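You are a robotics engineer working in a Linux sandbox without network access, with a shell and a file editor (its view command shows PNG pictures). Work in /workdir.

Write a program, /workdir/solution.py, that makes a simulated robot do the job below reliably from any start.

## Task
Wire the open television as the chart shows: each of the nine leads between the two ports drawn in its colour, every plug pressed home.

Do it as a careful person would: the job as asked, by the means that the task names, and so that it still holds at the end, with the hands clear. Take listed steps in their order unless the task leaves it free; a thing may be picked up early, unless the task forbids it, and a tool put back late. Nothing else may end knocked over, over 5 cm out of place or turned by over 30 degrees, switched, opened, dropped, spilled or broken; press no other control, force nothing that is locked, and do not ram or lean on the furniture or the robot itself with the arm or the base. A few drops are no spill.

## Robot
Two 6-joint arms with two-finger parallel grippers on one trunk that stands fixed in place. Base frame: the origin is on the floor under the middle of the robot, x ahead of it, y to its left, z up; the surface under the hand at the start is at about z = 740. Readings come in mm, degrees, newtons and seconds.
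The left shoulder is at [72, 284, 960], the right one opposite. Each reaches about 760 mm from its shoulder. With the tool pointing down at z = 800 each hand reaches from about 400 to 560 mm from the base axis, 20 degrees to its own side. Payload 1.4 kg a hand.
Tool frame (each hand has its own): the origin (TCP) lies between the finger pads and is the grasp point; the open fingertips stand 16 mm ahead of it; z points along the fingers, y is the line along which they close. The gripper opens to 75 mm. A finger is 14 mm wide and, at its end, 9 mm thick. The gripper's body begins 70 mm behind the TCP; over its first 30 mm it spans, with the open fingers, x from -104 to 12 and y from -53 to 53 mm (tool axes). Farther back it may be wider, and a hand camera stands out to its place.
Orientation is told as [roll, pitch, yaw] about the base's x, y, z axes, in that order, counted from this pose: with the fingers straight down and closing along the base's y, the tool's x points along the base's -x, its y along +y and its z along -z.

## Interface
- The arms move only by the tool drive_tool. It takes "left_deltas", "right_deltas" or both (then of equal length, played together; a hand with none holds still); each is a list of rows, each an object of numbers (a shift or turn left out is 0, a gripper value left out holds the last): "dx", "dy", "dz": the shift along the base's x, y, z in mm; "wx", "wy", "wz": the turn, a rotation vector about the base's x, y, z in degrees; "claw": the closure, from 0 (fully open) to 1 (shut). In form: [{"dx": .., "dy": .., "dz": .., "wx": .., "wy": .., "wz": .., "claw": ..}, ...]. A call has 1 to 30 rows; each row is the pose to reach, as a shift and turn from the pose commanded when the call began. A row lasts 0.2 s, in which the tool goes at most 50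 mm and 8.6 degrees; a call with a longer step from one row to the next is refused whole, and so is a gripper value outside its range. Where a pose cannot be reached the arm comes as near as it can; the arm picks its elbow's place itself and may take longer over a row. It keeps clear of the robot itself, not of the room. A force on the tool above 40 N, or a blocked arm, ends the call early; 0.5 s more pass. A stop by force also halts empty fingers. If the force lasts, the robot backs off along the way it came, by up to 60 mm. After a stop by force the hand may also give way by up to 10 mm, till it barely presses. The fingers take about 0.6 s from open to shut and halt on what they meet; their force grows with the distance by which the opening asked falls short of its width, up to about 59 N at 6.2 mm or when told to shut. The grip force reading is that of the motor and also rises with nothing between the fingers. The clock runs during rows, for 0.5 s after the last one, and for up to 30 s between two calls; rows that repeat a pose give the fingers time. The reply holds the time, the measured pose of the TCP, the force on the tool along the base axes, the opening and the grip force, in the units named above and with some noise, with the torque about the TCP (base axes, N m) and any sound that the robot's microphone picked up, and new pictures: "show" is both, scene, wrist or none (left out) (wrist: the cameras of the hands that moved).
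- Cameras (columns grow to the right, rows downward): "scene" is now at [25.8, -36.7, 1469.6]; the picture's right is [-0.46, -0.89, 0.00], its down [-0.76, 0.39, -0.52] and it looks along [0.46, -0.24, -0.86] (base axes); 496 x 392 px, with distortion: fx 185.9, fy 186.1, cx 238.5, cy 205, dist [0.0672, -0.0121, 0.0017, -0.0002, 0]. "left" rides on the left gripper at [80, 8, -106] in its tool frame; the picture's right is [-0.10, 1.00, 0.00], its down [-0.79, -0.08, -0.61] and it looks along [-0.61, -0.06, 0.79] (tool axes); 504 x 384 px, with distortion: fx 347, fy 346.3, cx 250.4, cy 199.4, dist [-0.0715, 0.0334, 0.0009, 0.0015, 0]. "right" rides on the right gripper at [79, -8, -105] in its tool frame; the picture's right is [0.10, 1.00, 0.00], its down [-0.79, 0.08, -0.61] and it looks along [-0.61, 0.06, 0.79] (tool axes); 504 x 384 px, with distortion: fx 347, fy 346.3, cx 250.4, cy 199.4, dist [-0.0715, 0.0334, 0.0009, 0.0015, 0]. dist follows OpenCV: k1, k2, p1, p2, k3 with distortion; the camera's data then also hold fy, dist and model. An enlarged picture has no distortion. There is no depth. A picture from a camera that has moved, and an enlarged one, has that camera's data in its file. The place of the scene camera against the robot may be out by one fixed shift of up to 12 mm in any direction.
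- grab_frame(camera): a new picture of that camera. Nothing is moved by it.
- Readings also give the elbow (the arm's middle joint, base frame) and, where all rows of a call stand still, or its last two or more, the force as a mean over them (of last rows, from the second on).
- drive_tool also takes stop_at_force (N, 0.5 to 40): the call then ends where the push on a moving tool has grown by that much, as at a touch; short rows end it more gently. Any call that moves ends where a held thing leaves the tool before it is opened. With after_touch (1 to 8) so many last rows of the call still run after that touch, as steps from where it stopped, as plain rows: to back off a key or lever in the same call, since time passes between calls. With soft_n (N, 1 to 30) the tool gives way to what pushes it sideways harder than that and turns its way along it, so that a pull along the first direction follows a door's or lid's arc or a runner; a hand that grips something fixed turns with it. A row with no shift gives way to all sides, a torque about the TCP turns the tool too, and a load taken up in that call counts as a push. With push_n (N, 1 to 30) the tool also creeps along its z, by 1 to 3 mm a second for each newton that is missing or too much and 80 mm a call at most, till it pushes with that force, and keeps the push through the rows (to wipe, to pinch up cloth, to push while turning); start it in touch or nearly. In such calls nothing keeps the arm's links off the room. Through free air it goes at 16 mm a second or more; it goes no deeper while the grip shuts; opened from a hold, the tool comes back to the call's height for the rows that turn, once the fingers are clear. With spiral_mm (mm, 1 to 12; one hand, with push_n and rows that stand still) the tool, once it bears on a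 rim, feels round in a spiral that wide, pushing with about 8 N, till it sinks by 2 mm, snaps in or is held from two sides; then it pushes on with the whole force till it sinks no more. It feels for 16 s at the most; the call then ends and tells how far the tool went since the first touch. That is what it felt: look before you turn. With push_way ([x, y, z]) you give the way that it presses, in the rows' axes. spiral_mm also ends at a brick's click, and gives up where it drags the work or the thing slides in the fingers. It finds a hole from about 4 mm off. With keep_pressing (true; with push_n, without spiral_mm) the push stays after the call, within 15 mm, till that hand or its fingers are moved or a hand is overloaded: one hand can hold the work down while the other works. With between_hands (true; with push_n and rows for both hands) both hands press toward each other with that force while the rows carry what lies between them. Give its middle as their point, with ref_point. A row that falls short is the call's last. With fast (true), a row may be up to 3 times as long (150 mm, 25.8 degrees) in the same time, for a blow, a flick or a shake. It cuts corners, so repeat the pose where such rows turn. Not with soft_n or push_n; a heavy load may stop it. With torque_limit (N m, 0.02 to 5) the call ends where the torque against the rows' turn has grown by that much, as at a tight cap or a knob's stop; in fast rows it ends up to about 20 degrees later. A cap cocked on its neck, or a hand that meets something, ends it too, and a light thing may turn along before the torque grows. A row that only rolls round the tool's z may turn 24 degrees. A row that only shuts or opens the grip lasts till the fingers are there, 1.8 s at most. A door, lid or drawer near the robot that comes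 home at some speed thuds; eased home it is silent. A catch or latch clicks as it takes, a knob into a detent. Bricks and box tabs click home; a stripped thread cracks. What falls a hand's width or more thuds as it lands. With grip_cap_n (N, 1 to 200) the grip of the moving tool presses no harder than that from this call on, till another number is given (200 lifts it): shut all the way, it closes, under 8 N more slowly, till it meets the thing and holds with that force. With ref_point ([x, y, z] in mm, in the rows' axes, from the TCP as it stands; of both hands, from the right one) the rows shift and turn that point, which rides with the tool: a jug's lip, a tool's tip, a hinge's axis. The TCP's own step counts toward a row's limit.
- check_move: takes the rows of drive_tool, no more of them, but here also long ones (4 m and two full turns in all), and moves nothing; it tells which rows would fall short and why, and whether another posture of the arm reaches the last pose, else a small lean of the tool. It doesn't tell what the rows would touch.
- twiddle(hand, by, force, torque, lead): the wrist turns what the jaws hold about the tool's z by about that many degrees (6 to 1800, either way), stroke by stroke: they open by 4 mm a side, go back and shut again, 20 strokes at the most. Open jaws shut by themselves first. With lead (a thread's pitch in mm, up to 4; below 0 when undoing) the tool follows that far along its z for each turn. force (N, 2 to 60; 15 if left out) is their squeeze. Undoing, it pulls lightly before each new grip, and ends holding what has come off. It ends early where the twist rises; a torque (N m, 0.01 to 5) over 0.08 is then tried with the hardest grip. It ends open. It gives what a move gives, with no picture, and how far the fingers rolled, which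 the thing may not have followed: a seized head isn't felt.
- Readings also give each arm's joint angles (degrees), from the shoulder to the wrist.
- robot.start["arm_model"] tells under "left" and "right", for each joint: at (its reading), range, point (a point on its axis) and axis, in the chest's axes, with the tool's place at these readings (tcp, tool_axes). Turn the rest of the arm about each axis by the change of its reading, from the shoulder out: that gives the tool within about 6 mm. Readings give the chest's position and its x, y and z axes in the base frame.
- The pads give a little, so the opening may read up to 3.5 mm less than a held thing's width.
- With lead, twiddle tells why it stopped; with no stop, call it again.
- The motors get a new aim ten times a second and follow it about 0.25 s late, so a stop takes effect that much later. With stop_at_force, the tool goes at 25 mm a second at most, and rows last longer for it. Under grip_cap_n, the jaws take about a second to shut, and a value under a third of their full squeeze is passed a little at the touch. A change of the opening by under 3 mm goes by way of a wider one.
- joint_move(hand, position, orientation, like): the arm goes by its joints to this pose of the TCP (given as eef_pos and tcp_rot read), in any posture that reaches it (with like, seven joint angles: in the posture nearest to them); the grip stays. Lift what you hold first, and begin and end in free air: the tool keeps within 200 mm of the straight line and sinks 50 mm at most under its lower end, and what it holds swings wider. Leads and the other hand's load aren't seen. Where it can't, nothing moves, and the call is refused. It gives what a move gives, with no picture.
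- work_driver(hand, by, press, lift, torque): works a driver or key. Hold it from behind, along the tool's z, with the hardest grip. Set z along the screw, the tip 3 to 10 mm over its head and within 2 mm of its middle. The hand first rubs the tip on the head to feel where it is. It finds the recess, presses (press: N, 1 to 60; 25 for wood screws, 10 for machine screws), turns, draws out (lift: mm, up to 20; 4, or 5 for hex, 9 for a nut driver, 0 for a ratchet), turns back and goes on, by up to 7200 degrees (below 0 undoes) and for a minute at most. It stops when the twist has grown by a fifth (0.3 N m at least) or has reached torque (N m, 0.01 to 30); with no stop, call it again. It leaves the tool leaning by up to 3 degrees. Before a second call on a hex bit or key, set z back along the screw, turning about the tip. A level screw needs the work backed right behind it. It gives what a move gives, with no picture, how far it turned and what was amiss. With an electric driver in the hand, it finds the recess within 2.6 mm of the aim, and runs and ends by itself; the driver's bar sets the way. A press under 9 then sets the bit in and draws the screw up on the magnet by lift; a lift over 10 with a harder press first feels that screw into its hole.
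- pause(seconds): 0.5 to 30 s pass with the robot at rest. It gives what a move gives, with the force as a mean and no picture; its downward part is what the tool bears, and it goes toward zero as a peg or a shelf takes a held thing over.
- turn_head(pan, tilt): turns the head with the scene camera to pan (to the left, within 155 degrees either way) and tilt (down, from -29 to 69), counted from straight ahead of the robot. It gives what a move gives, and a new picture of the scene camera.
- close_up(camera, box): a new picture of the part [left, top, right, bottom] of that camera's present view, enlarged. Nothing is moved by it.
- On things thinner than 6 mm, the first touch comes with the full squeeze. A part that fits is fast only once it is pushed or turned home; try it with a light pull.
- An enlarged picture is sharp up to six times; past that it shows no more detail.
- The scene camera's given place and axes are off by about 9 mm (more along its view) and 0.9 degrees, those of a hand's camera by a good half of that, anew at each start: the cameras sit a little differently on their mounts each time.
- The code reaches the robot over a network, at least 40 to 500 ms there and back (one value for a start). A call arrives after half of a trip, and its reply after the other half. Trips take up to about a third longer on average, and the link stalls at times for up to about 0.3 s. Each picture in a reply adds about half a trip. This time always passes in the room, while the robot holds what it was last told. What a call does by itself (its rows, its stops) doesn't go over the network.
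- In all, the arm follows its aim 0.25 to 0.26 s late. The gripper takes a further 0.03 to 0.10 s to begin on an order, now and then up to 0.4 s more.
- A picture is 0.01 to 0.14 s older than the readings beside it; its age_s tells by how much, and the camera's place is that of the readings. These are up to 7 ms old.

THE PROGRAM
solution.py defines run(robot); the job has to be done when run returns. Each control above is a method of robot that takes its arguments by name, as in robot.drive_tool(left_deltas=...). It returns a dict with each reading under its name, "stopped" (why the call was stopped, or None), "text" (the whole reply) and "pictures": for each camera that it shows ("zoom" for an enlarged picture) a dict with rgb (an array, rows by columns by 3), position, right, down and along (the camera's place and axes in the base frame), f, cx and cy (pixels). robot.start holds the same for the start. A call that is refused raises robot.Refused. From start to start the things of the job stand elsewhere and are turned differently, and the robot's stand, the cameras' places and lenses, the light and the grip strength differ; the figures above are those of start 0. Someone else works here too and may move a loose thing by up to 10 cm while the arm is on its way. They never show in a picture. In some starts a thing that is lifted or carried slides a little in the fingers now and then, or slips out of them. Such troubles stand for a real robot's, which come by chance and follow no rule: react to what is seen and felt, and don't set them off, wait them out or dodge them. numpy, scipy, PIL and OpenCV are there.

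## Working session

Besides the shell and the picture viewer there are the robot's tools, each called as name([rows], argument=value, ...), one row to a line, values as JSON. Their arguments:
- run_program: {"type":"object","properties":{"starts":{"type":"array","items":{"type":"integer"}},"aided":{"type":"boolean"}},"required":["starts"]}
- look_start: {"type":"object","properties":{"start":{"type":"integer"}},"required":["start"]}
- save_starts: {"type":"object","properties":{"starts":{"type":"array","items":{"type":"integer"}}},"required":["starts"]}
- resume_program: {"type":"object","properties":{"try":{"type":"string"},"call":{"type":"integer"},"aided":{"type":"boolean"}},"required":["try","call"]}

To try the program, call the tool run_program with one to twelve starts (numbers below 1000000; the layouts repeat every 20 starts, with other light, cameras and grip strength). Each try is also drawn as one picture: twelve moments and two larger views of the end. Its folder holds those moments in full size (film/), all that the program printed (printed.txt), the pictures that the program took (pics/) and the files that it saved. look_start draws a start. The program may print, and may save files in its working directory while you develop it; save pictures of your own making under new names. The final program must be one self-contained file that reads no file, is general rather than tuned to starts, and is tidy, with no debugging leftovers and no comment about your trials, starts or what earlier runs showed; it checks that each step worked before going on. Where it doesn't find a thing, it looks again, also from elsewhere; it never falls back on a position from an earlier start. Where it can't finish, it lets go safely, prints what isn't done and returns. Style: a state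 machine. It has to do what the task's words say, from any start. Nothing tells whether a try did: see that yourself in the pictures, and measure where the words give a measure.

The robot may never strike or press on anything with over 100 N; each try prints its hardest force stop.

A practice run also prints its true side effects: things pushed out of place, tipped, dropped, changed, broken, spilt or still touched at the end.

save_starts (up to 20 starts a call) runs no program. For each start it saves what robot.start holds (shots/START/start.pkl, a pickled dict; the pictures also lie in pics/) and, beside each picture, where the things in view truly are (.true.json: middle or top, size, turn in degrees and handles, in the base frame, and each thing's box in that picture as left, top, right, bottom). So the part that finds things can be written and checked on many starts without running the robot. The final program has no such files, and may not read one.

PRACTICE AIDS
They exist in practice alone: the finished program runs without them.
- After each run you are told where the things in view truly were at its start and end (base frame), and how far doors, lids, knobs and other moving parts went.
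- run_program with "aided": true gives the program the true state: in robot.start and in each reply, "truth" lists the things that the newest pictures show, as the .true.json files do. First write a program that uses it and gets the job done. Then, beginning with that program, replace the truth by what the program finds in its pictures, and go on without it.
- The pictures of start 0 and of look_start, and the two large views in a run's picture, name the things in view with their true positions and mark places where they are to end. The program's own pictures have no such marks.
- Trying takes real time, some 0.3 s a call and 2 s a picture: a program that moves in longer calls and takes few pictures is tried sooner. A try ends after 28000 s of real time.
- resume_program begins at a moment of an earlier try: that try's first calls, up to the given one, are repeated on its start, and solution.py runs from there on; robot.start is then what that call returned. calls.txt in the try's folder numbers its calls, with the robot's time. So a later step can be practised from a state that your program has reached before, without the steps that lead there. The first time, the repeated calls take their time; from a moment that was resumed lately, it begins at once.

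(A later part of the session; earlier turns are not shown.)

```bash
cd /workdir/dev; cat p2_tv.py p3_plug.py
```

```text
# ---------------------------------------------------------------- the television
# The set's frame: x away from its speakers' edge, y along that edge, z = 0 at the ports' tops.

BOARD_Z = -11.5
GREEN, AMBER, BLUE = (-0.45, 0.75, -0.3), (0.55, 0.15, -0.7), (-0.55, -0.15, 0.7)
BLACK, WHITE = (-0.33, -0.33, -0.33), (0.33, 0.33, 0.33)
BOARDS = [  # x from, x to, y from, y to, z, colour against the chassis
    (54.2, 184.2, -54, 116, BOARD_Z, GREEN),
    (54, 184.5, 155.8, 306, BOARD_Z, AMBER),
    (201, 229.5, 222.6, 279, BOARD_Z, WHITE),
    (200.5, 230.5, 56, 186, BOARD_Z, GREEN),
    (201.5, 230.3, -69, -19, BOARD_Z, BLUE),
    (92, 176.4, -94, -70, BOARD_Z, AMBER),
    (-17, 9, 62, 114, BOARD_Z, GREEN),
    (-19.2, 19.2, -88.2, 16, -13.5, BLACK),
    (-19.2, 19.2, 153.8, 258, -13.5, BLACK),
    (-16.3, 16.3, 268.5, 324.5, -13.5, BLACK),
]
SOCKETS = np.array([  # x, y and the width of the plug that fits
    (0, 0, 11), (-4, 80, 11), (0, 170, 11), (0, 286, 14), (70, 6, 11), (70, 52, 11),
    (70, 98, 11), (70, 284, 14), (104, -36, 14), (124, 98, 18), (124, 174, 18), (152, -82, 14),
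    (168, -6, 14), (168, 58, 18), (166, 284, 11), (215, -50, 14), (215, 128, 18), (215, 244, 11),
], float)
SLOT_DEPTH, SLOT_PLAY = 5.6, 2.4  # a slot's size along x; how much narrower than its plug's body it is


def board_edges():
    edges = Edges()
    for *outline, colour in BOARDS:
        edges.rectangle(*outline, colour, gap=7, trim=3)
    return edges.done()


def slot_edges(sockets, gap=2.5):
    edges = Edges()
    for x, y, width in sockets:
        a, b = SLOT_DEPTH / 2 + 0.25, (width - SLOT_PLAY) / 2 + 0.25
        edges.rectangle(x - a, x + a, y - b, y + b, 0, BLACK, gap, trim=0.8)
    return edges.done()


SET_MIDDLE = np.array([105, 116, BOARD_Z])
SET_CORNERS = lattice([-35, 245], [-108, 340], [-49, 0])
BOARD_EDGES = board_edges()
SET_EDGES = np.vstack([BOARD_EDGES, slot_edges(SOCKETS)])


def search_set(pic, T, reach, yaws, cell=2.0):
    """Slides and turns the set in its own plane to where the boards' colours fit best. Gives the score and the pose."""
    low, high = np.array([-25.0, -100.0]), np.array([237.0, 330.0])
    shape = tuple(((high - low) / cell).astype(int))
    model = np.zeros((*shape, 3), np.float32)
    for x0, x1, y0, y1, _, colour in BOARDS:
        (i0, j0), (i1, j1) = np.round((np.array([[x0, y0], [x1, y1]]) - low) / cell).astype(int)
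        model[i0:i1, j0:j1] = colour

    def detail(image):
        return cv2.GaussianBlur(image, (0, 0), 1) - cv2.GaussianBlur(image, (0, 0), 5)

    model, pad = detail(model), int(reach / cell)
    i, j = np.meshgrid(np.arange(-pad, shape[0] + pad), np.arange(-pad, shape[1] + pad), indexing="ij")
    grid = np.dstack([low[0] + (i + 0.5) * cell, low[1] + (j + 0.5) * cell, np.full(i.shape, BOARD_Z)])
    best = -np.inf, T
    for yaw in yaws:
        turned = T @ nudge(np.array([0, 0, 0, 0, 0, yaw], float), SET_MIDDLE)
        uv = pic.project(apply(turned, grid))
        seen = pic.shows(uv).astype(np.uint8)
        flat = np.clip(detail(sample(pic.log, uv)), -0.2, 0.2) * cv2.erode(seen, np.ones((5, 5), np.uint8))[..., None]
        score = cv2.matchTemplate(flat, model, cv2.TM_CCORR)
        a, b = np.unravel_index(score.argmax(), score.shape)
        if score[a, b] > best[0]:
            best = score[a, b], turned @ pose([(a - pad) * cell, (b - pad) * cell, 0])
    return best


def locate_set(pic, T, reach=30, yaws=(-6, -3, 0, 3, 6), spread=(20, 20, 15, 4, 4, 5)):
    """The set's pose from one picture and a guess T, with the share of its edges that fit and its uncertainty."""
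    start = search_set(pic, T, reach, yaws)[1] if reach else T
    about = pic.on_plane(pic.c * [1, 0.7], start, 0)[0]
    rough = fit_edges([(pic, BOARD_EDGES)], start, spread, (12, 8, 5), about)[0]
    return fit_edges([(pic, SET_EDGES)], rough, spread, (4, 3, 2), about, prior=start)


def find_chart(pic):
    """Where the chart's drawing would hang if it were as large as the set, from a wide picture in the set's frame."""
    pic.hide(SET_CORNERS)
    tries = []
    for distance, yaw in lattice(850 * 1.07 ** np.arange(6), [-12, 0, 12]):
        middle = pic.eye + distance * unit(np.array([450, -50, 80]) - pic.eye)
        tries.append(search_set(pic, pose(middle, rz(yaw) @ ry(-60)) @ pose(-SET_MIDDLE), 400, [0], 5.0))
    return max(tries, key=lambda found: found[0])[1]


def read_chart(pic, T):
    """The two sockets of each colour from an enlarged picture of the chart near the pose T, or None."""
    edges = BOARD_EDGES.copy()
    edges[:, 2] = BOARD_Z
    T, share, _ = fit_edges([(pic, edges)], T, (30, 30, 80, 12, 12, 8), (14, 10, 7, 5, 3, 3), SET_MIDDLE)
    spots = np.c_[SOCKETS[:, :2], np.full(len(SOCKETS), BOARD_Z)]
    uv = pic.project(apply(T, spots[:, None] + lattice(span(2, 1), span(3, 1), [0])))
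    grey = sample(pic.log, pic.project(apply(T, lattice([36], np.arange(-80, 320, 10), [BOARD_Z]))))
    seen = np.median(sample(pic.log, uv), 1) - chroma(np.median(grey, 0))
    names = list(COLOURS) * 2
    cost = np.array([unlikeness(seen, name) for name in names])
    order = linear_sum_assignment(cost)[1]
    pairs = {name: (order[k], order[k + len(COLOURS)]) for k, name in enumerate(COLOURS)}
    log("chart", share, cost[np.arange(len(names)), order].max())
    if share > 0.6 and pic.inside(uv).all() and all(SOCKETS[a, 2] == SOCKETS[b, 2] for a, b in pairs.values()):
        return pairs
    return None


CHASSIS = (-27, 237, -100, 332, -18)  # x from, x to, y from, y to, top
TRAY_Z = -44.0
PARTS = np.array([  # what stands up from the boards
    (100, 136, 16, 48, 1), (163, 177, 197, 238, 3), (100, 136, 212, 243, 3), (109, 131, 273, 295, -3),
    (64, 76, 173, 212, 3), (65, 77, 231, 253, -2), (135, 161, -50, -30, -4),
] + [(x - 6.5, x + 6.5, y - w / 2 - 1, y + w / 2 + 1, 0) for x, y, w in SOCKETS])
FLOORS = np.array([CHASSIS] + [board[:5] for board in BOARDS])


def top_of(boxes, points, margin=0.0):
    """The height of the highest box under each point."""
    x, y = np.asarray(points)[..., 0, None], np.asarray(points)[..., 1, None]
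    over = (x > boxes[:, 0] - margin) & (x < boxes[:, 1] + margin) & (y > boxes[:, 2] - margin) & (y < boxes[:, 3] + margin)
    return np.where(over, boxes[:, 4], TRAY_Z).max(-1)


def mouth(socket):
    return SOCKETS[socket] * [1, 1, 0]


# ---------------------------------------------------------------- plugs
# A plug's frame: the origin at the tip of its tongue, z the way it goes in, y along its width.

TONGUE, PLUG_LENGTH, PLUG_THICKNESS = 7.5, 24.2, 9.0
COLOURS = {
    "yellow": (230, 200, 33), "blue": (52, 91, 197), "brown": (118, 68, 46),
    "green": (50, 155, 66), "white": (232, 230, 222), "pink": (229, 113, 159),
    "purple": (127, 61, 177), "red": (204, 49, 42), "orange": (233, 116, 33),
}


def chroma(log):
    return log - np.mean(log, axis=-1, keepdims=True)


def hue_of(colour):
    """The direction in log colour in which a lead stands out."""
    return np.array(WHITE) if colour == "white" else unit(chroma(np.log(np.array(COLOURS[colour]) + 12.0)))


def unlikeness(log, colour):
    """How far log colours are from a lead's colour, in light or in shade."""
    gains = 0.8 ** np.arange(-1, 6)
    return np.min([norm(log - np.log(g * np.array(COLOURS[colour]) + 12)) + 0.08 * abs(np.log(g / 0.8)) for g in gains], 0)


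def likeness(log, colour):
    """How much each point of a log colour image looks like a lead of this colour, from 0 to 1."""
    if colour == "white":
        light = np.uint8(np.clip(40 * log.mean(-1), 0, 255))
        brighter = (light.astype(np.float32) - cv2.medianBlur(light, 41)) / 40
        return np.float32(np.clip(brighter / 0.16 - 0.3, 0, 1) * np.clip(2 - norm(chroma(log)) / 0.15, 0, 1))
    own = unlikeness(log, colour)
    rival = np.min([unlikeness(log, other) for other in COLOURS if other != colour], 0)
    return np.float32(np.clip(0.5 + (rival - own) / 0.25, 0, 1) * np.clip((0.75 - own) / 0.3, 0, 1))


def lying(tip, yaw):
    """The pose of a plug that lies flat, with its tongue pointing along a heading."""
    return pose(tip, rz(yaw + 180) @ ry(-90))


def spot_plugs(pic, colour, width, middle, reach, count=4):
    """The likeliest places of plugs of a colour that lie on the level of a point, within reach of it: score and pose."""
    cell = 1.5
    offsets = span(reach, cell)
    grid = (middle + lattice(offsets, offsets, [0])).reshape(len(offsets), len(offsets), 3)
    uv = pic.project(grid)
    like = likeness(sample(pic.log, uv), colour) * pic.shows(uv)
    u, v = np.meshgrid(span(39, cell), span(39, cell), indexing="ij")

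    def mean_over(part):
        return cv2.filter2D(like, -1, np.float32(part / part.sum()), borderType=cv2.BORDER_CONSTANT)

    yaws, scores = np.arange(0, 360, 10), []
    for yaw in yaws:
        along, across, _ = np.tensordot(rz(-yaw), [u, v, 0 * u], 1)
        body = mean_over((abs(along) < 8) & (abs(across) < width / 2))
        cable = mean_over((along < -13) & (along > -36) & (abs(across) < 2))
        beside = (along < 10) & (along > -36) & (abs(abs(across) - np.where(along > -12, width / 2 + 7, 8)) < 2.5)
        around = mean_over(beside | (abs(along - 22) < 3) & (abs(across) < width / 2 + 3))
        scores.append(np.minimum(body, 0.45 + cable) + 0.3 * np.minimum(cable, body) - 1.5 * around)
    best, turned, found = np.max(scores, 0), np.argmax(scores, 0), []
    for _ in range(count):
        at = np.unravel_index(best.argmax(), best.shape)
        found.append((best[at], lying(grid[at], yaws[turned[at]]) @ pose([0, 0, 15.5])))
        best[norm(grid - grid[at]) < 25] = -1
    return found


def slab(x, y, z, bevel=0.0):
    """The corners of a level rectangle about the z axis, with its corners cut off."""
    return np.vstack([lattice([-x, x], [bevel - y, y - bevel], [z]), lattice([bevel - x, x - bevel], [-y, y], [z])])


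def plug_parts(width):
    """The corners of a plug's body, collar and tongue."""
    x, y = PLUG_THICKNESS / 2, width / 2
    body = np.vstack([slab(x - 0.8, y - 0.8, -7.5), slab(x, y, -8.3, 0.8), slab(x, y, -23.4, 0.8), slab(x - 0.8, y - 0.8, -24.2)])
    collar = np.vstack([slab(x + 0.35, y + 0.35, -21.8, 0.3), slab(x + 0.35, y + 0.35, -23.6, 0.3)])
    tongue = np.vstack([slab(2.32, y - 1.28, -7.5), slab(2.32, y - 1.28, -1.35), slab(1.47, y - 2.13, 0)])
    return body, collar, tongue


def plug_edges(pic, T, colour, width, gap=1.0):
    """The outline of a plug as the picture's camera sees it at the pose T."""
    eye = apply(inv(T), pic.eye)
    parts = plug_parts(width)
    pixels = [pic.project(apply(T, part)).astype(np.float32) for part in parts]
    rings = [cv2.convexHull(uv, returnPoints=False)[:, 0] for uv in pixels]
    from_behind = eye[2] < -TONGUE
    covers = ([1] if from_behind else [1, 2], [0], [0] if from_behind else [])
    hue, rows = hue_of(colour), []
    for k, (part, ring) in enumerate(zip(parts, rings)):
        for a, b in zip(part[ring], part[np.roll(ring, -1)]):
            count = int(norm(b - a) / gap - 0.2)
            out = unit(np.cross(b - a, a - eye))
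            out = out * np.sign(out @ (a - part.mean(0)))
            for point in a + np.outer(np.arange(count) + 0.5, b - a) / max(count, 1):
                uv = pic.project(apply(T, point))
                within = [cv2.pointPolygonTest(pixels[j][rings[j]], tuple(uv), False) > 0 for j in range(3)]
                if any(within[j] for j in covers[k]) or (point[2] < -21 and abs(point[1]) < 2.5):
                    continue
                step = hue if k < 2 else -hue * within[0]
                if colour == "white" and (k == 2 or within[2]):
                    step = np.zeros(3)
                rows.append(np.r_[point, unit(b - a), out, step])
    return np.array(rows)


def fit_plug(pic, guesses, shifts, colour, width, spread):
    """Tries each pose at each shift and refines the best ones. Gives the pose, how well it fits (0 to 1) and its doubt."""
    scale = pic.f[0] / norm(guesses[0][:3, 3] - pic.eye)
    ranked = []
    for T in guesses:
        edges = plug_edges(pic, T, colour, width, 1.5)
        edges = edges[pic.shows(pic.project(apply(T, edges[:, :3]))) | (edges[:, 2] > -TONGUE)]
        score = score_shifts(pic, T, edges, shifts, max(0.8 * scale, 1.2))
        ranked.append((score.max(), pose(shifts[score.argmax()]) @ T))
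    ranked.sort(key=lambda item: -item[0])
    best = None
    for _, start in ranked[:3]:
        T = start
        for reach in (1.2, 0.7, 0.35):
            edges = plug_edges(pic, T, colour, width)
            T, share, doubt = fit_edges([(pic, edges)], T, spread, [max(round(reach * scale), 2)] * 2, (0, 0, -12), start, 0.04)
        if best is None or share > best[1]:
            best = T, share, doubt
    return best


# ---------------------------------------------------------------- a plug between the fingers
# The pads leave it three freedoms: where its pivot lies between them (two), and its angle about their common axis.

PIVOT = 17.5  # from a plug's tip to where it is gripped


def held_pose(pivot, angle):
    """A plug's pose in the tool frame. At an angle of 0 it points along the fingers; above 0, toward the camera's side."""
    return pose(pivot, ry(angle)) @ pose([0, 0, PIVOT])


def pivot_of(held):
    return apply(held, [0, 0, -PIVOT])


def angle_of(held):
    return np.degrees(np.arctan2(held[0, 2], held[2, 2]))


def held_clues(pic, tool, pivot, across, levels, colour, width):
    """How much each level across the camera's view looks like a held plug's tip, its body's front edge, and its back."""
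    ys = span(width / 2 - 2.2, 0.25)
    uv = pic.project(apply(tool, pivot + levels[:, None, None] * across + ys[:, None] * [0, 1, 0]))
    patch = cv2.blur(sample(pic.log, uv), (3, 1))

    def beside(image, near, far):
        sums = np.cumsum(np.pad(image, [(far + 1, far)] + [(0, 0)] * (image.ndim - 1), "edge"), 0)
        count, size = len(image), far - near + 1
        return (sums[size:count + size] - sums[:count]) / size, (sums[-count:] - sums[-count - size:-size]) / size

    back, front = beside(patch, 1, 4)
    step = norm(back - front)
    edge = step / (step + 0.25)
    tint = chroma(patch)
    plain = np.clip(2 - norm(tint) / 0.17, -1, 1) * np.clip((patch.mean(-1) - 3.4) / 0.4, 0.3, 1)
    body = plain if colour == "white" else np.clip(np.minimum(tint @ hue_of(colour) / 0.12 - 1.5, (unit(tint) @ hue_of(colour) - 0.8) / 0.1), -1, 1)
    (plain_back, plain_front), (body_back, body_front) = beside(plain, 1, 12), beside(body, 1, 12)
    tip = edge + (plain_back - plain_front) / 4 + np.minimum(plain_back, 0) / 2
    shoulder = edge + (body_back - body_front) / 4 + (np.minimum(body_back, 0) + np.minimum(plain_front, 0)) / 2
    rear = edge + (body_front - body_back) / 4 + np.minimum(body_front, 0) / 2
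    return np.array([tip.mean(1), shoulder.mean(1), rear[:, abs(ys) > min(2.5, width / 2 - 3.2)].mean(1)])


def measure_held(views, held, angles, slide, colour, width):
    """A held plug's pose from views (a picture and the tool's pose each), and how clear it is (0 to 1).

    The pivot's distance from the camera doesn't show, and stays as it is in the guess.
    """
    pivot = pivot_of(held)
    eye = apply(inv(views[0][1]), views[0][0].eye) * [1, 0, 1]
    ray, distance = unit(pivot - eye), norm(pivot - eye)
    across = np.array([ray[2], 0, -ray[0]])
    levels = span(26, 0.1)
    clues = np.mean([held_clues(pic, tool, pivot, across, levels, colour, width) for pic, tool in views], 0)
    body, collar, tongue = plug_parts(width)
    shifts, best = span(3 * slide, 0.05), (-np.inf, held, 0)
    for angle in angles:
        rays = [apply(held_pose(pivot, angle), part) - eye for part in (tongue, np.vstack([body, collar]))]
        tip, solid = [distance * (r @ across) / (r @ ray) for r in rays]
        score = sum(np.interp(level + shifts, levels, clue) for level, clue in zip((tip.max(), solid.max(), solid.min()), clues)) / 3
        likely = score - 0.03 * (shifts / slide) ** 2
        if likely.max() > best[0]:
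            best = likely.max(), held_pose(pivot + shifts[likely.argmax()] * across, angle), score[likely.argmax()]
    return best[1:]
```

```bash
cd /workdir/dev; cat p4_hand.py p5_arm.py
```

```text
# ---------------------------------------------------------------- the hand and the arm's reach

DOWN = np.diag([-1.0, 1.0, -1.0])  # the tool's axes with the fingers straight down
SIDES = {"left": 1, "right": -1}
OPENING = 75.0
FINGERTIP = 16.0
FINGER = np.array([  # the corners of a finger as it shows, in the tool frame, y counted from its inner face
    (6.75, 0, 13.2), (6.75, 2.25, 13.2), (7.2, 6.7, -13.7), (7.9, 21.4, -50.6), (-7.3, 0, 13.2), (-44.3, 0, -38.1),
    (-7.3, 2.25, 13.2), (6.4, 23, -60), (6.4, 0, -60), (-60, 0, -60), (-60, 10, -60), (7.2, 0, -13.7),
])
PALM = lattice([-104, 14], [-62, 62], [-100, -60])
HAND_BALLS = np.array([(0, 0, 8, 8), (81, 8, -117, 24), (-3, 48, -42, 20), (-3, -48, -42, 20), (-71, 0, -54, 62)], float)
PLATE_MIDDLE, PLATE_HALF = np.array([50, 0, 830]), np.array([110, 432, 20])
JOINT_LOW = np.array([-148, -88, 13.8, -88, 2, -118.0])
JOINT_HIGH = np.array([173, 118, 175, 88, 178, 118.0])


def finger(side, opening):
    return (FINGER + [0, opening / 2, 0]) * [1, side, 1]


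def finger_edges(opening):
    edges = Edges()
    for side in (-1, 1):
        tip, outer, knee, shoulder, back, rear = finger(side, opening)[:6]
        edges.line(outer, knee, (0, side, 0), BLACK, 3, 1.5)
        edges.line(knee, knee + 0.75 * (shoulder - knee), (0, side, 0), BLACK, 4, 3)
        edges.line(tip, outer, (1, 0, 1), BLACK, 0.55)
        edges.line(back, back + 0.6 * (rear - back), (0, -side, 0), BLACK, 5, 2)
    return edges.done()


def find_mount(pic, tool, opening):
    """The hand camera's pose in the tool frame, from where the open fingers show in its picture."""
    edges = finger_edges(opening)
    shifts = lattice(span(16, 1), span(10, 1), span(17, 1))
    best = shifts[score_shifts(pic, tool, edges, shifts @ tool[:3, :3].T, 1.5).argmax()]
    T, share, _ = fit_edges([(pic, edges)], tool @ pose(best), (4, 4, 4, 0.4, 0.4, 0.4), (3, 2, 2), edges[:, :3].mean(0))
    return inv(T) @ pic.T, share


def joints_for(hand, T):
    """The six joint angles that give the tool this pose in the base frame, or None."""
    s, R = SIDES[hand], T[:3, :3]
    wrist = T[:3, 3] - 166.3 * R[:, 2] - 44 * R[:, 0] - [60, 300 * s, 960]
    yaw = heading(wrist)
    z = rz(-yaw) @ R[:, 2]
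    pitch, lean = np.degrees(np.arctan2(-z[0], -z[2])), np.degrees(np.arcsin(np.clip(z[1], -1, 1)))
    roll = heading((rx(-lean) @ ry(-pitch) @ rz(-yaw) @ R @ DOWN)[:, 0])
    joint = rz(-yaw) @ wrist + ry(pitch) @ [0, 0, 74] - [20, 0, 0]
    upper, fore = 264, np.hypot(245, 60)
    cosine = (joint @ joint - upper ** 2 - fore ** 2) / (2 * upper * fore)
    if abs(cosine) > 1:
        return None
    bend = np.arccos(cosine)
    shoulder = np.degrees(np.arctan2(joint[0], joint[2]) - np.arctan2(fore * np.sin(bend), upper + fore * cosine))
    elbow = np.degrees(bend + np.arctan2(60, 245))
    return np.array([-s * yaw, shoulder, elbow, pitch - shoulder - elbow + 180, 90 + s * lean, s * roll])


def joint_margin(hand, T):
    """How many degrees the joint nearest to its end has left at this pose."""
    q = joints_for(hand, T)
    return -90.0 if q is None else float(np.minimum(q - JOINT_LOW, JOINT_HIGH - q).min())


def pose_at(hand, q):
    """The tool's pose in the base frame at these joint angles."""
    s = SIDES[hand]
    yaw, pitch = rz(-s * q[0]), ry(q[1] + q[2] + q[3] - 180)
    R = yaw @ pitch @ rx(s * (q[4] - 90)) @ rz(s * q[5]) @ DOWN
    wrist = [20, 0, 0] + ry(q[1]) @ ([0, 0, 264] + ry(q[2]) @ [-60, 0, 245]) - pitch @ [0, 0, 74]
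    return pose(yaw @ wrist + [60, 300 * s, 960] + 166.3 * R[:, 2] + 44 * R[:, 0], R)


def clearance(hand, T):
    """How far the hand keeps from the robot's own base plate and from the foot of its arm."""
    centres = apply(T, HAND_BALLS[:, :3] * [1, SIDES[hand], 1])
    plate = norm(np.maximum(abs(centres - PLATE_MIDDLE) - PLATE_HALF, 0))
    foot = np.hypot(np.maximum(norm(abs(centres[:, :2] - [60, 0]) - [0, 300]) - 58, 0), np.maximum(centres[:, 2] - 1000, 0))
    return float((np.minimum(plate, foot) - HAND_BALLS[:, 3]).min())


def limbs(hand, T):
    """Balls (place and radius) that cover the hand and the arm at this pose in the base frame, all but the fingertips."""
    s, q = SIDES[hand], joints_for(hand, T)
    balls = [np.c_[apply(T, HAND_BALLS[1:, :3] * [1, s, 1]), HAND_BALLS[1:, 3]]]
    if q is not None:
        frame = pose([60, 300 * s, 960], rz(-s * q[0]))
        elbow = [20, 0, 0] + ry(q[1]) @ [0, 0, 264]
        joint = elbow + ry(q[1] + q[2]) @ [-60, 0, 245]
        chain = [*apply(frame, [[20, 0, 0], elbow, joint]), apply(T, [-44, 0, -166]), apply(T, [-44, 0, -100])]
        balls += [np.c_[np.linspace(a, b, int(norm(b - a) / 45) + 2), np.full(int(norm(b - a) / 45) + 2, 48)] for a, b in zip(chain, chain[1:])]
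    return np.vstack(balls)


def apart(left, right):
    """How far the two arms keep from each other at these poses in the base frame."""
    a, b = limbs("left", left), limbs("right", right)
    return float((norm(a[:, None, :3] - b[:, :3]) - a[:, None, 3] - b[:, 3]).min())


# ---------------------------------------------------------------- moving and looking

DEAD_BAND = np.array([0.25, -0.45, 0.45, -0.35, 0.32, 0.32])  # how far friction holds each joint off its aim
SHAKE = np.array([2.6, -2.3, 2.0, -1.7, 1.4, -1.1, 0.8, -0.5, 0.2, 0])


class Rig:
    """The robot, its latest readings, and the pose of its base in the set's frame."""

    def __init__(self, robot):
        self.robot, self.reply, self.base = robot, robot.start, np.eye(4)
        self.arms = {name: Arm(self, name) for name in SIDES}

    def call(self, control, **arguments):
        reply = getattr(self.robot, control)(**arguments)
        if "clock" in reply:
            self.reply = reply
        return reply

    def picture(self, camera, box=None):
        """A new picture, enlarged if a box is given, with its camera as the robot reads it."""
        if box is None:
            return Picture(self.call("grab_frame", camera=camera)["pictures"][camera])
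        return Picture(self.call("close_up", camera=camera, box=[int(round(v)) for v in box])["pictures"]["zoom"])

    def tracks(self, goals, pace):
        """For each arm the rows that lead through its poses, in step with the other's and so many mm long at most."""
        ways = {arm: [arm.aim, *map(arm.as_read, poses)] for arm, poses in goals.items()}
        tracks = {arm: [] for arm in goals}
        for legs in zip(*([arm.between(a, b) for a, b in zip(way, way[1:])] for arm, way in ways.items())):
            steps = [inv(leg(k)) @ leg(k + 0.1) for leg in legs for k in np.arange(10) / 10]
            count = int(10 * max(max(norm(T[:3, 3]) / pace, norm(turn_of(T[:3, :3])) / 7.5) for T in steps)) + 1
            for arm, leg in zip(goals, legs):
                tracks[arm] += [leg(k / count) for k in range(1, count + 1)]
        return tracks

    def follow(self, tracks, opening=None, **options):
        """Commands one row for each pose, given as the arm reads it. Gives the text of the replies."""
        text = ""
        for first in range(0, max(map(len, tracks.values())), 30):
            deltas = {}
            for arm, track in tracks.items():
                batch = track[first:first + 30]
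                steps = [np.r_[T[:3, 3] - arm.aim[:3, 3], turn_of(T[:3, :3] @ arm.aim[:3, :3].T)] for T in batch]
                rows = [dict(zip(("dx", "dy", "dz", "wx", "wy", "wz"), map(float, step))) for step in steps]
                if opening is not None:
                    rows[0]["claw"] = 1 - opening / OPENING
                deltas[f"{arm.name}_deltas"], arm.aim = rows, batch[-1]
            reply = self.call("drive_tool", **deltas, **options)
            text += reply["text"]
            for arm in tracks:
                log("  drive", arm, len(rows), options, reply)
            if reply["stopped"] or "out of reach" in reply["text"]:
                for arm in tracks:
                    arm.aim = arm.read()
                break
        return text

    def move(self, goals, pace=40.0):
        return self.follow(self.tracks(goals, pace))


def box_round(pic, points, most=6.0):
    """The part of a picture, in its proportions, that holds these points."""
    uv = pic.project(points)
    low, high = uv.min(0), uv.max(0)
    half = pic.size / 2 * np.clip(((high - low) / pic.size).max(), 1 / most, 1)
    centre = np.clip((low + high) / 2, half, pic.size - half)
    return np.r_[centre - half, centre + half]


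class Arm:
    """One arm. Its poses are in the set's frame: the readings, corrected by what its camera saw last."""

    def __init__(self, rig, name):
        self.rig, self.name = rig, name
        self.shift, self.tilt = np.zeros(3), np.eye(3)
        self.aim = self.read()
        self.camera = Picture(rig.reply["pictures"][name])
        self.told_mount = inv(self.read()) @ self.camera.T
        self.mount, self.mount_share = find_mount(self.camera, self.read(), self.get("grip_width"))

    def get(self, reading):
        return np.array(self.rig.reply[f"{self.name}_{reading}"], float)

    def read(self):
        return pose(self.get("eef_pos"), Rotation.from_euler("xyz", self.get("tcp_rot"), degrees=True).as_matrix() @ DOWN)

    def corrected(self, read):
        return self.rig.base @ pose(read[:3, 3] + self.shift, self.tilt @ read[:3, :3])

    def as_read(self, T):
        T = inv(self.rig.base) @ T
        return pose(T[:3, 3] - self.shift, self.tilt.T @ T[:3, :3])

    def tool(self):
        return self.corrected(self.read())

    def look(self, points=None):
        """A picture of the hand's camera, enlarged round the points if any are given, with the hand masked."""
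        self.camera.T = self.tool() @ self.mount
        pic = self.rig.picture(self.name, None if points is None else box_round(self.camera, points))
        tool = self.corrected(pic.T @ inv(self.told_mount))
        pic.T = tool @ self.mount
        for side in (-1, 1):
            pic.hide(apply(tool, finger(side, self.get("grip_width"))), int(pic.f[0] / 170))
        pic.hide(apply(tool, PALM))
        return pic

    def correct(self, motion):
        """Takes it that the tool's true pose is this motion of the one believed so far."""
        true, read = inv(self.rig.base) @ motion @ self.tool(), self.read()
        self.shift, self.tilt = true[:3, 3] - read[:3, 3], true[:3, :3] @ read[:3, :3].T

    def sight_set(self, held=None, near=False):
        """Corrects the readings by a picture of the set; `near` if they were so corrected close by. Tells whether it fitted."""
        pic = self.look()
        if held is not None:
            pic.hide(apply(self.tool() @ held, plug_parts(18)[0]), 2)
        for reach in (0, 20, 70) if near else (20, 70):
            T, share, doubt = locate_set(pic, np.eye(4), reach)
            log("sight", reach, show(inv(self.tool()) @ inv(T) @ self.tool()), round(share, 2), doubt)
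            if share > 0.6:
                self.correct(inv(T))
                return True
        return False

    def joints(self, T):
        return joints_for(self.name, self.as_read(T))

    def room(self, T):
        """How well the arm reaches a pose: below zero it is too near a joint's end or the robot's own body."""
        T = self.as_read(T)
        return min(joint_margin(self.name, T) - 4, (clearance(self.name, T) - 10) / 2)

    def eased(self, T):
        """The pose, leant away from the arm's foot or toward it as little as it takes to be within reach."""
        out = unit((T[:3, 3] - apply(self.rig.base, [60, 300 * SIDES[self.name], 0])) * [1, 1, 0])
        leant = [pose(T[:3, 3], turn(a * np.cross(out, UP)) @ T[:3, :3]) for a in sorted(range(-30, 61, 5), key=abs)]
        return max(leant, key=lambda T: min(self.room(T), 3))

    def follow(self, track, opening=None, **options):
        return self.rig.follow({self: track}, opening, **options)

    def between(self, start, goal):
        """The way from one pose as read to another with all joints turning evenly, as a function of 0 to 1."""
        a, b = joints_for(self.name, start), joints_for(self.name, goal)
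        if a is None or b is None:
            spin = turn_of(goal[:3, :3] @ start[:3, :3].T)
            return lambda k: pose((1 - k) * start[:3, 3] + k * goal[:3, 3], turn(k * spin) @ start[:3, :3])
        return lambda k: pose_at(self.name, (1 - k) * a + k * b)

    def track(self, goals, pace):
        return self.rig.tracks({self: goals}, pace)[self]

    def move(self, *goals, pace=40.0, **options):
        return self.follow(self.track(goals, pace), **options)

    def shaken(self, read, strength):
        q = joints_for(self.name, read)
        return read if q is None else pose_at(self.name, q + strength * DEAD_BAND)

    def settle(self, goal, tolerance=1.0, tries=3, pace=20.0, **options):
        """Goes to a pose in free air and works the joints' friction off by a dying shake. Gives the miss."""
        for _ in range(tries):
            track = self.track([goal], pace)
            self.follow(track + [self.shaken(track[-1], s) for s in SHAKE], **options)
            miss = self.read()[:3, 3] - self.aim[:3, 3]
            self.aim = pose(miss * (1 if norm(miss) > 2.5 else 0.5)) @ self.aim
            spin = turn_of(self.read()[:3, :3] @ self.aim[:3, :3].T)
            self.aim[:3, :3] = turn(spin * (1 if norm(spin) > 1 else 0.5)) @ self.aim[:3, :3]
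            if norm(miss) < tolerance:
                break
        return norm(miss)

    def shove(self, shift, spin=(0, 0, 0), about=(0, 0, 0)):
        """Moves the commanded pose on, turning about a point of the tool. What the hand presses with stays."""
        aim = self.corrected(self.aim)
        return self.move(nudge(np.r_[shift, spin], apply(aim, about)) @ aim, pace=3)

    def grip(self, opening, force=None):
        self.follow([self.aim], opening, **({} if force is None else {"grip_cap_n": force}))
        return self.get("grip_width")
```

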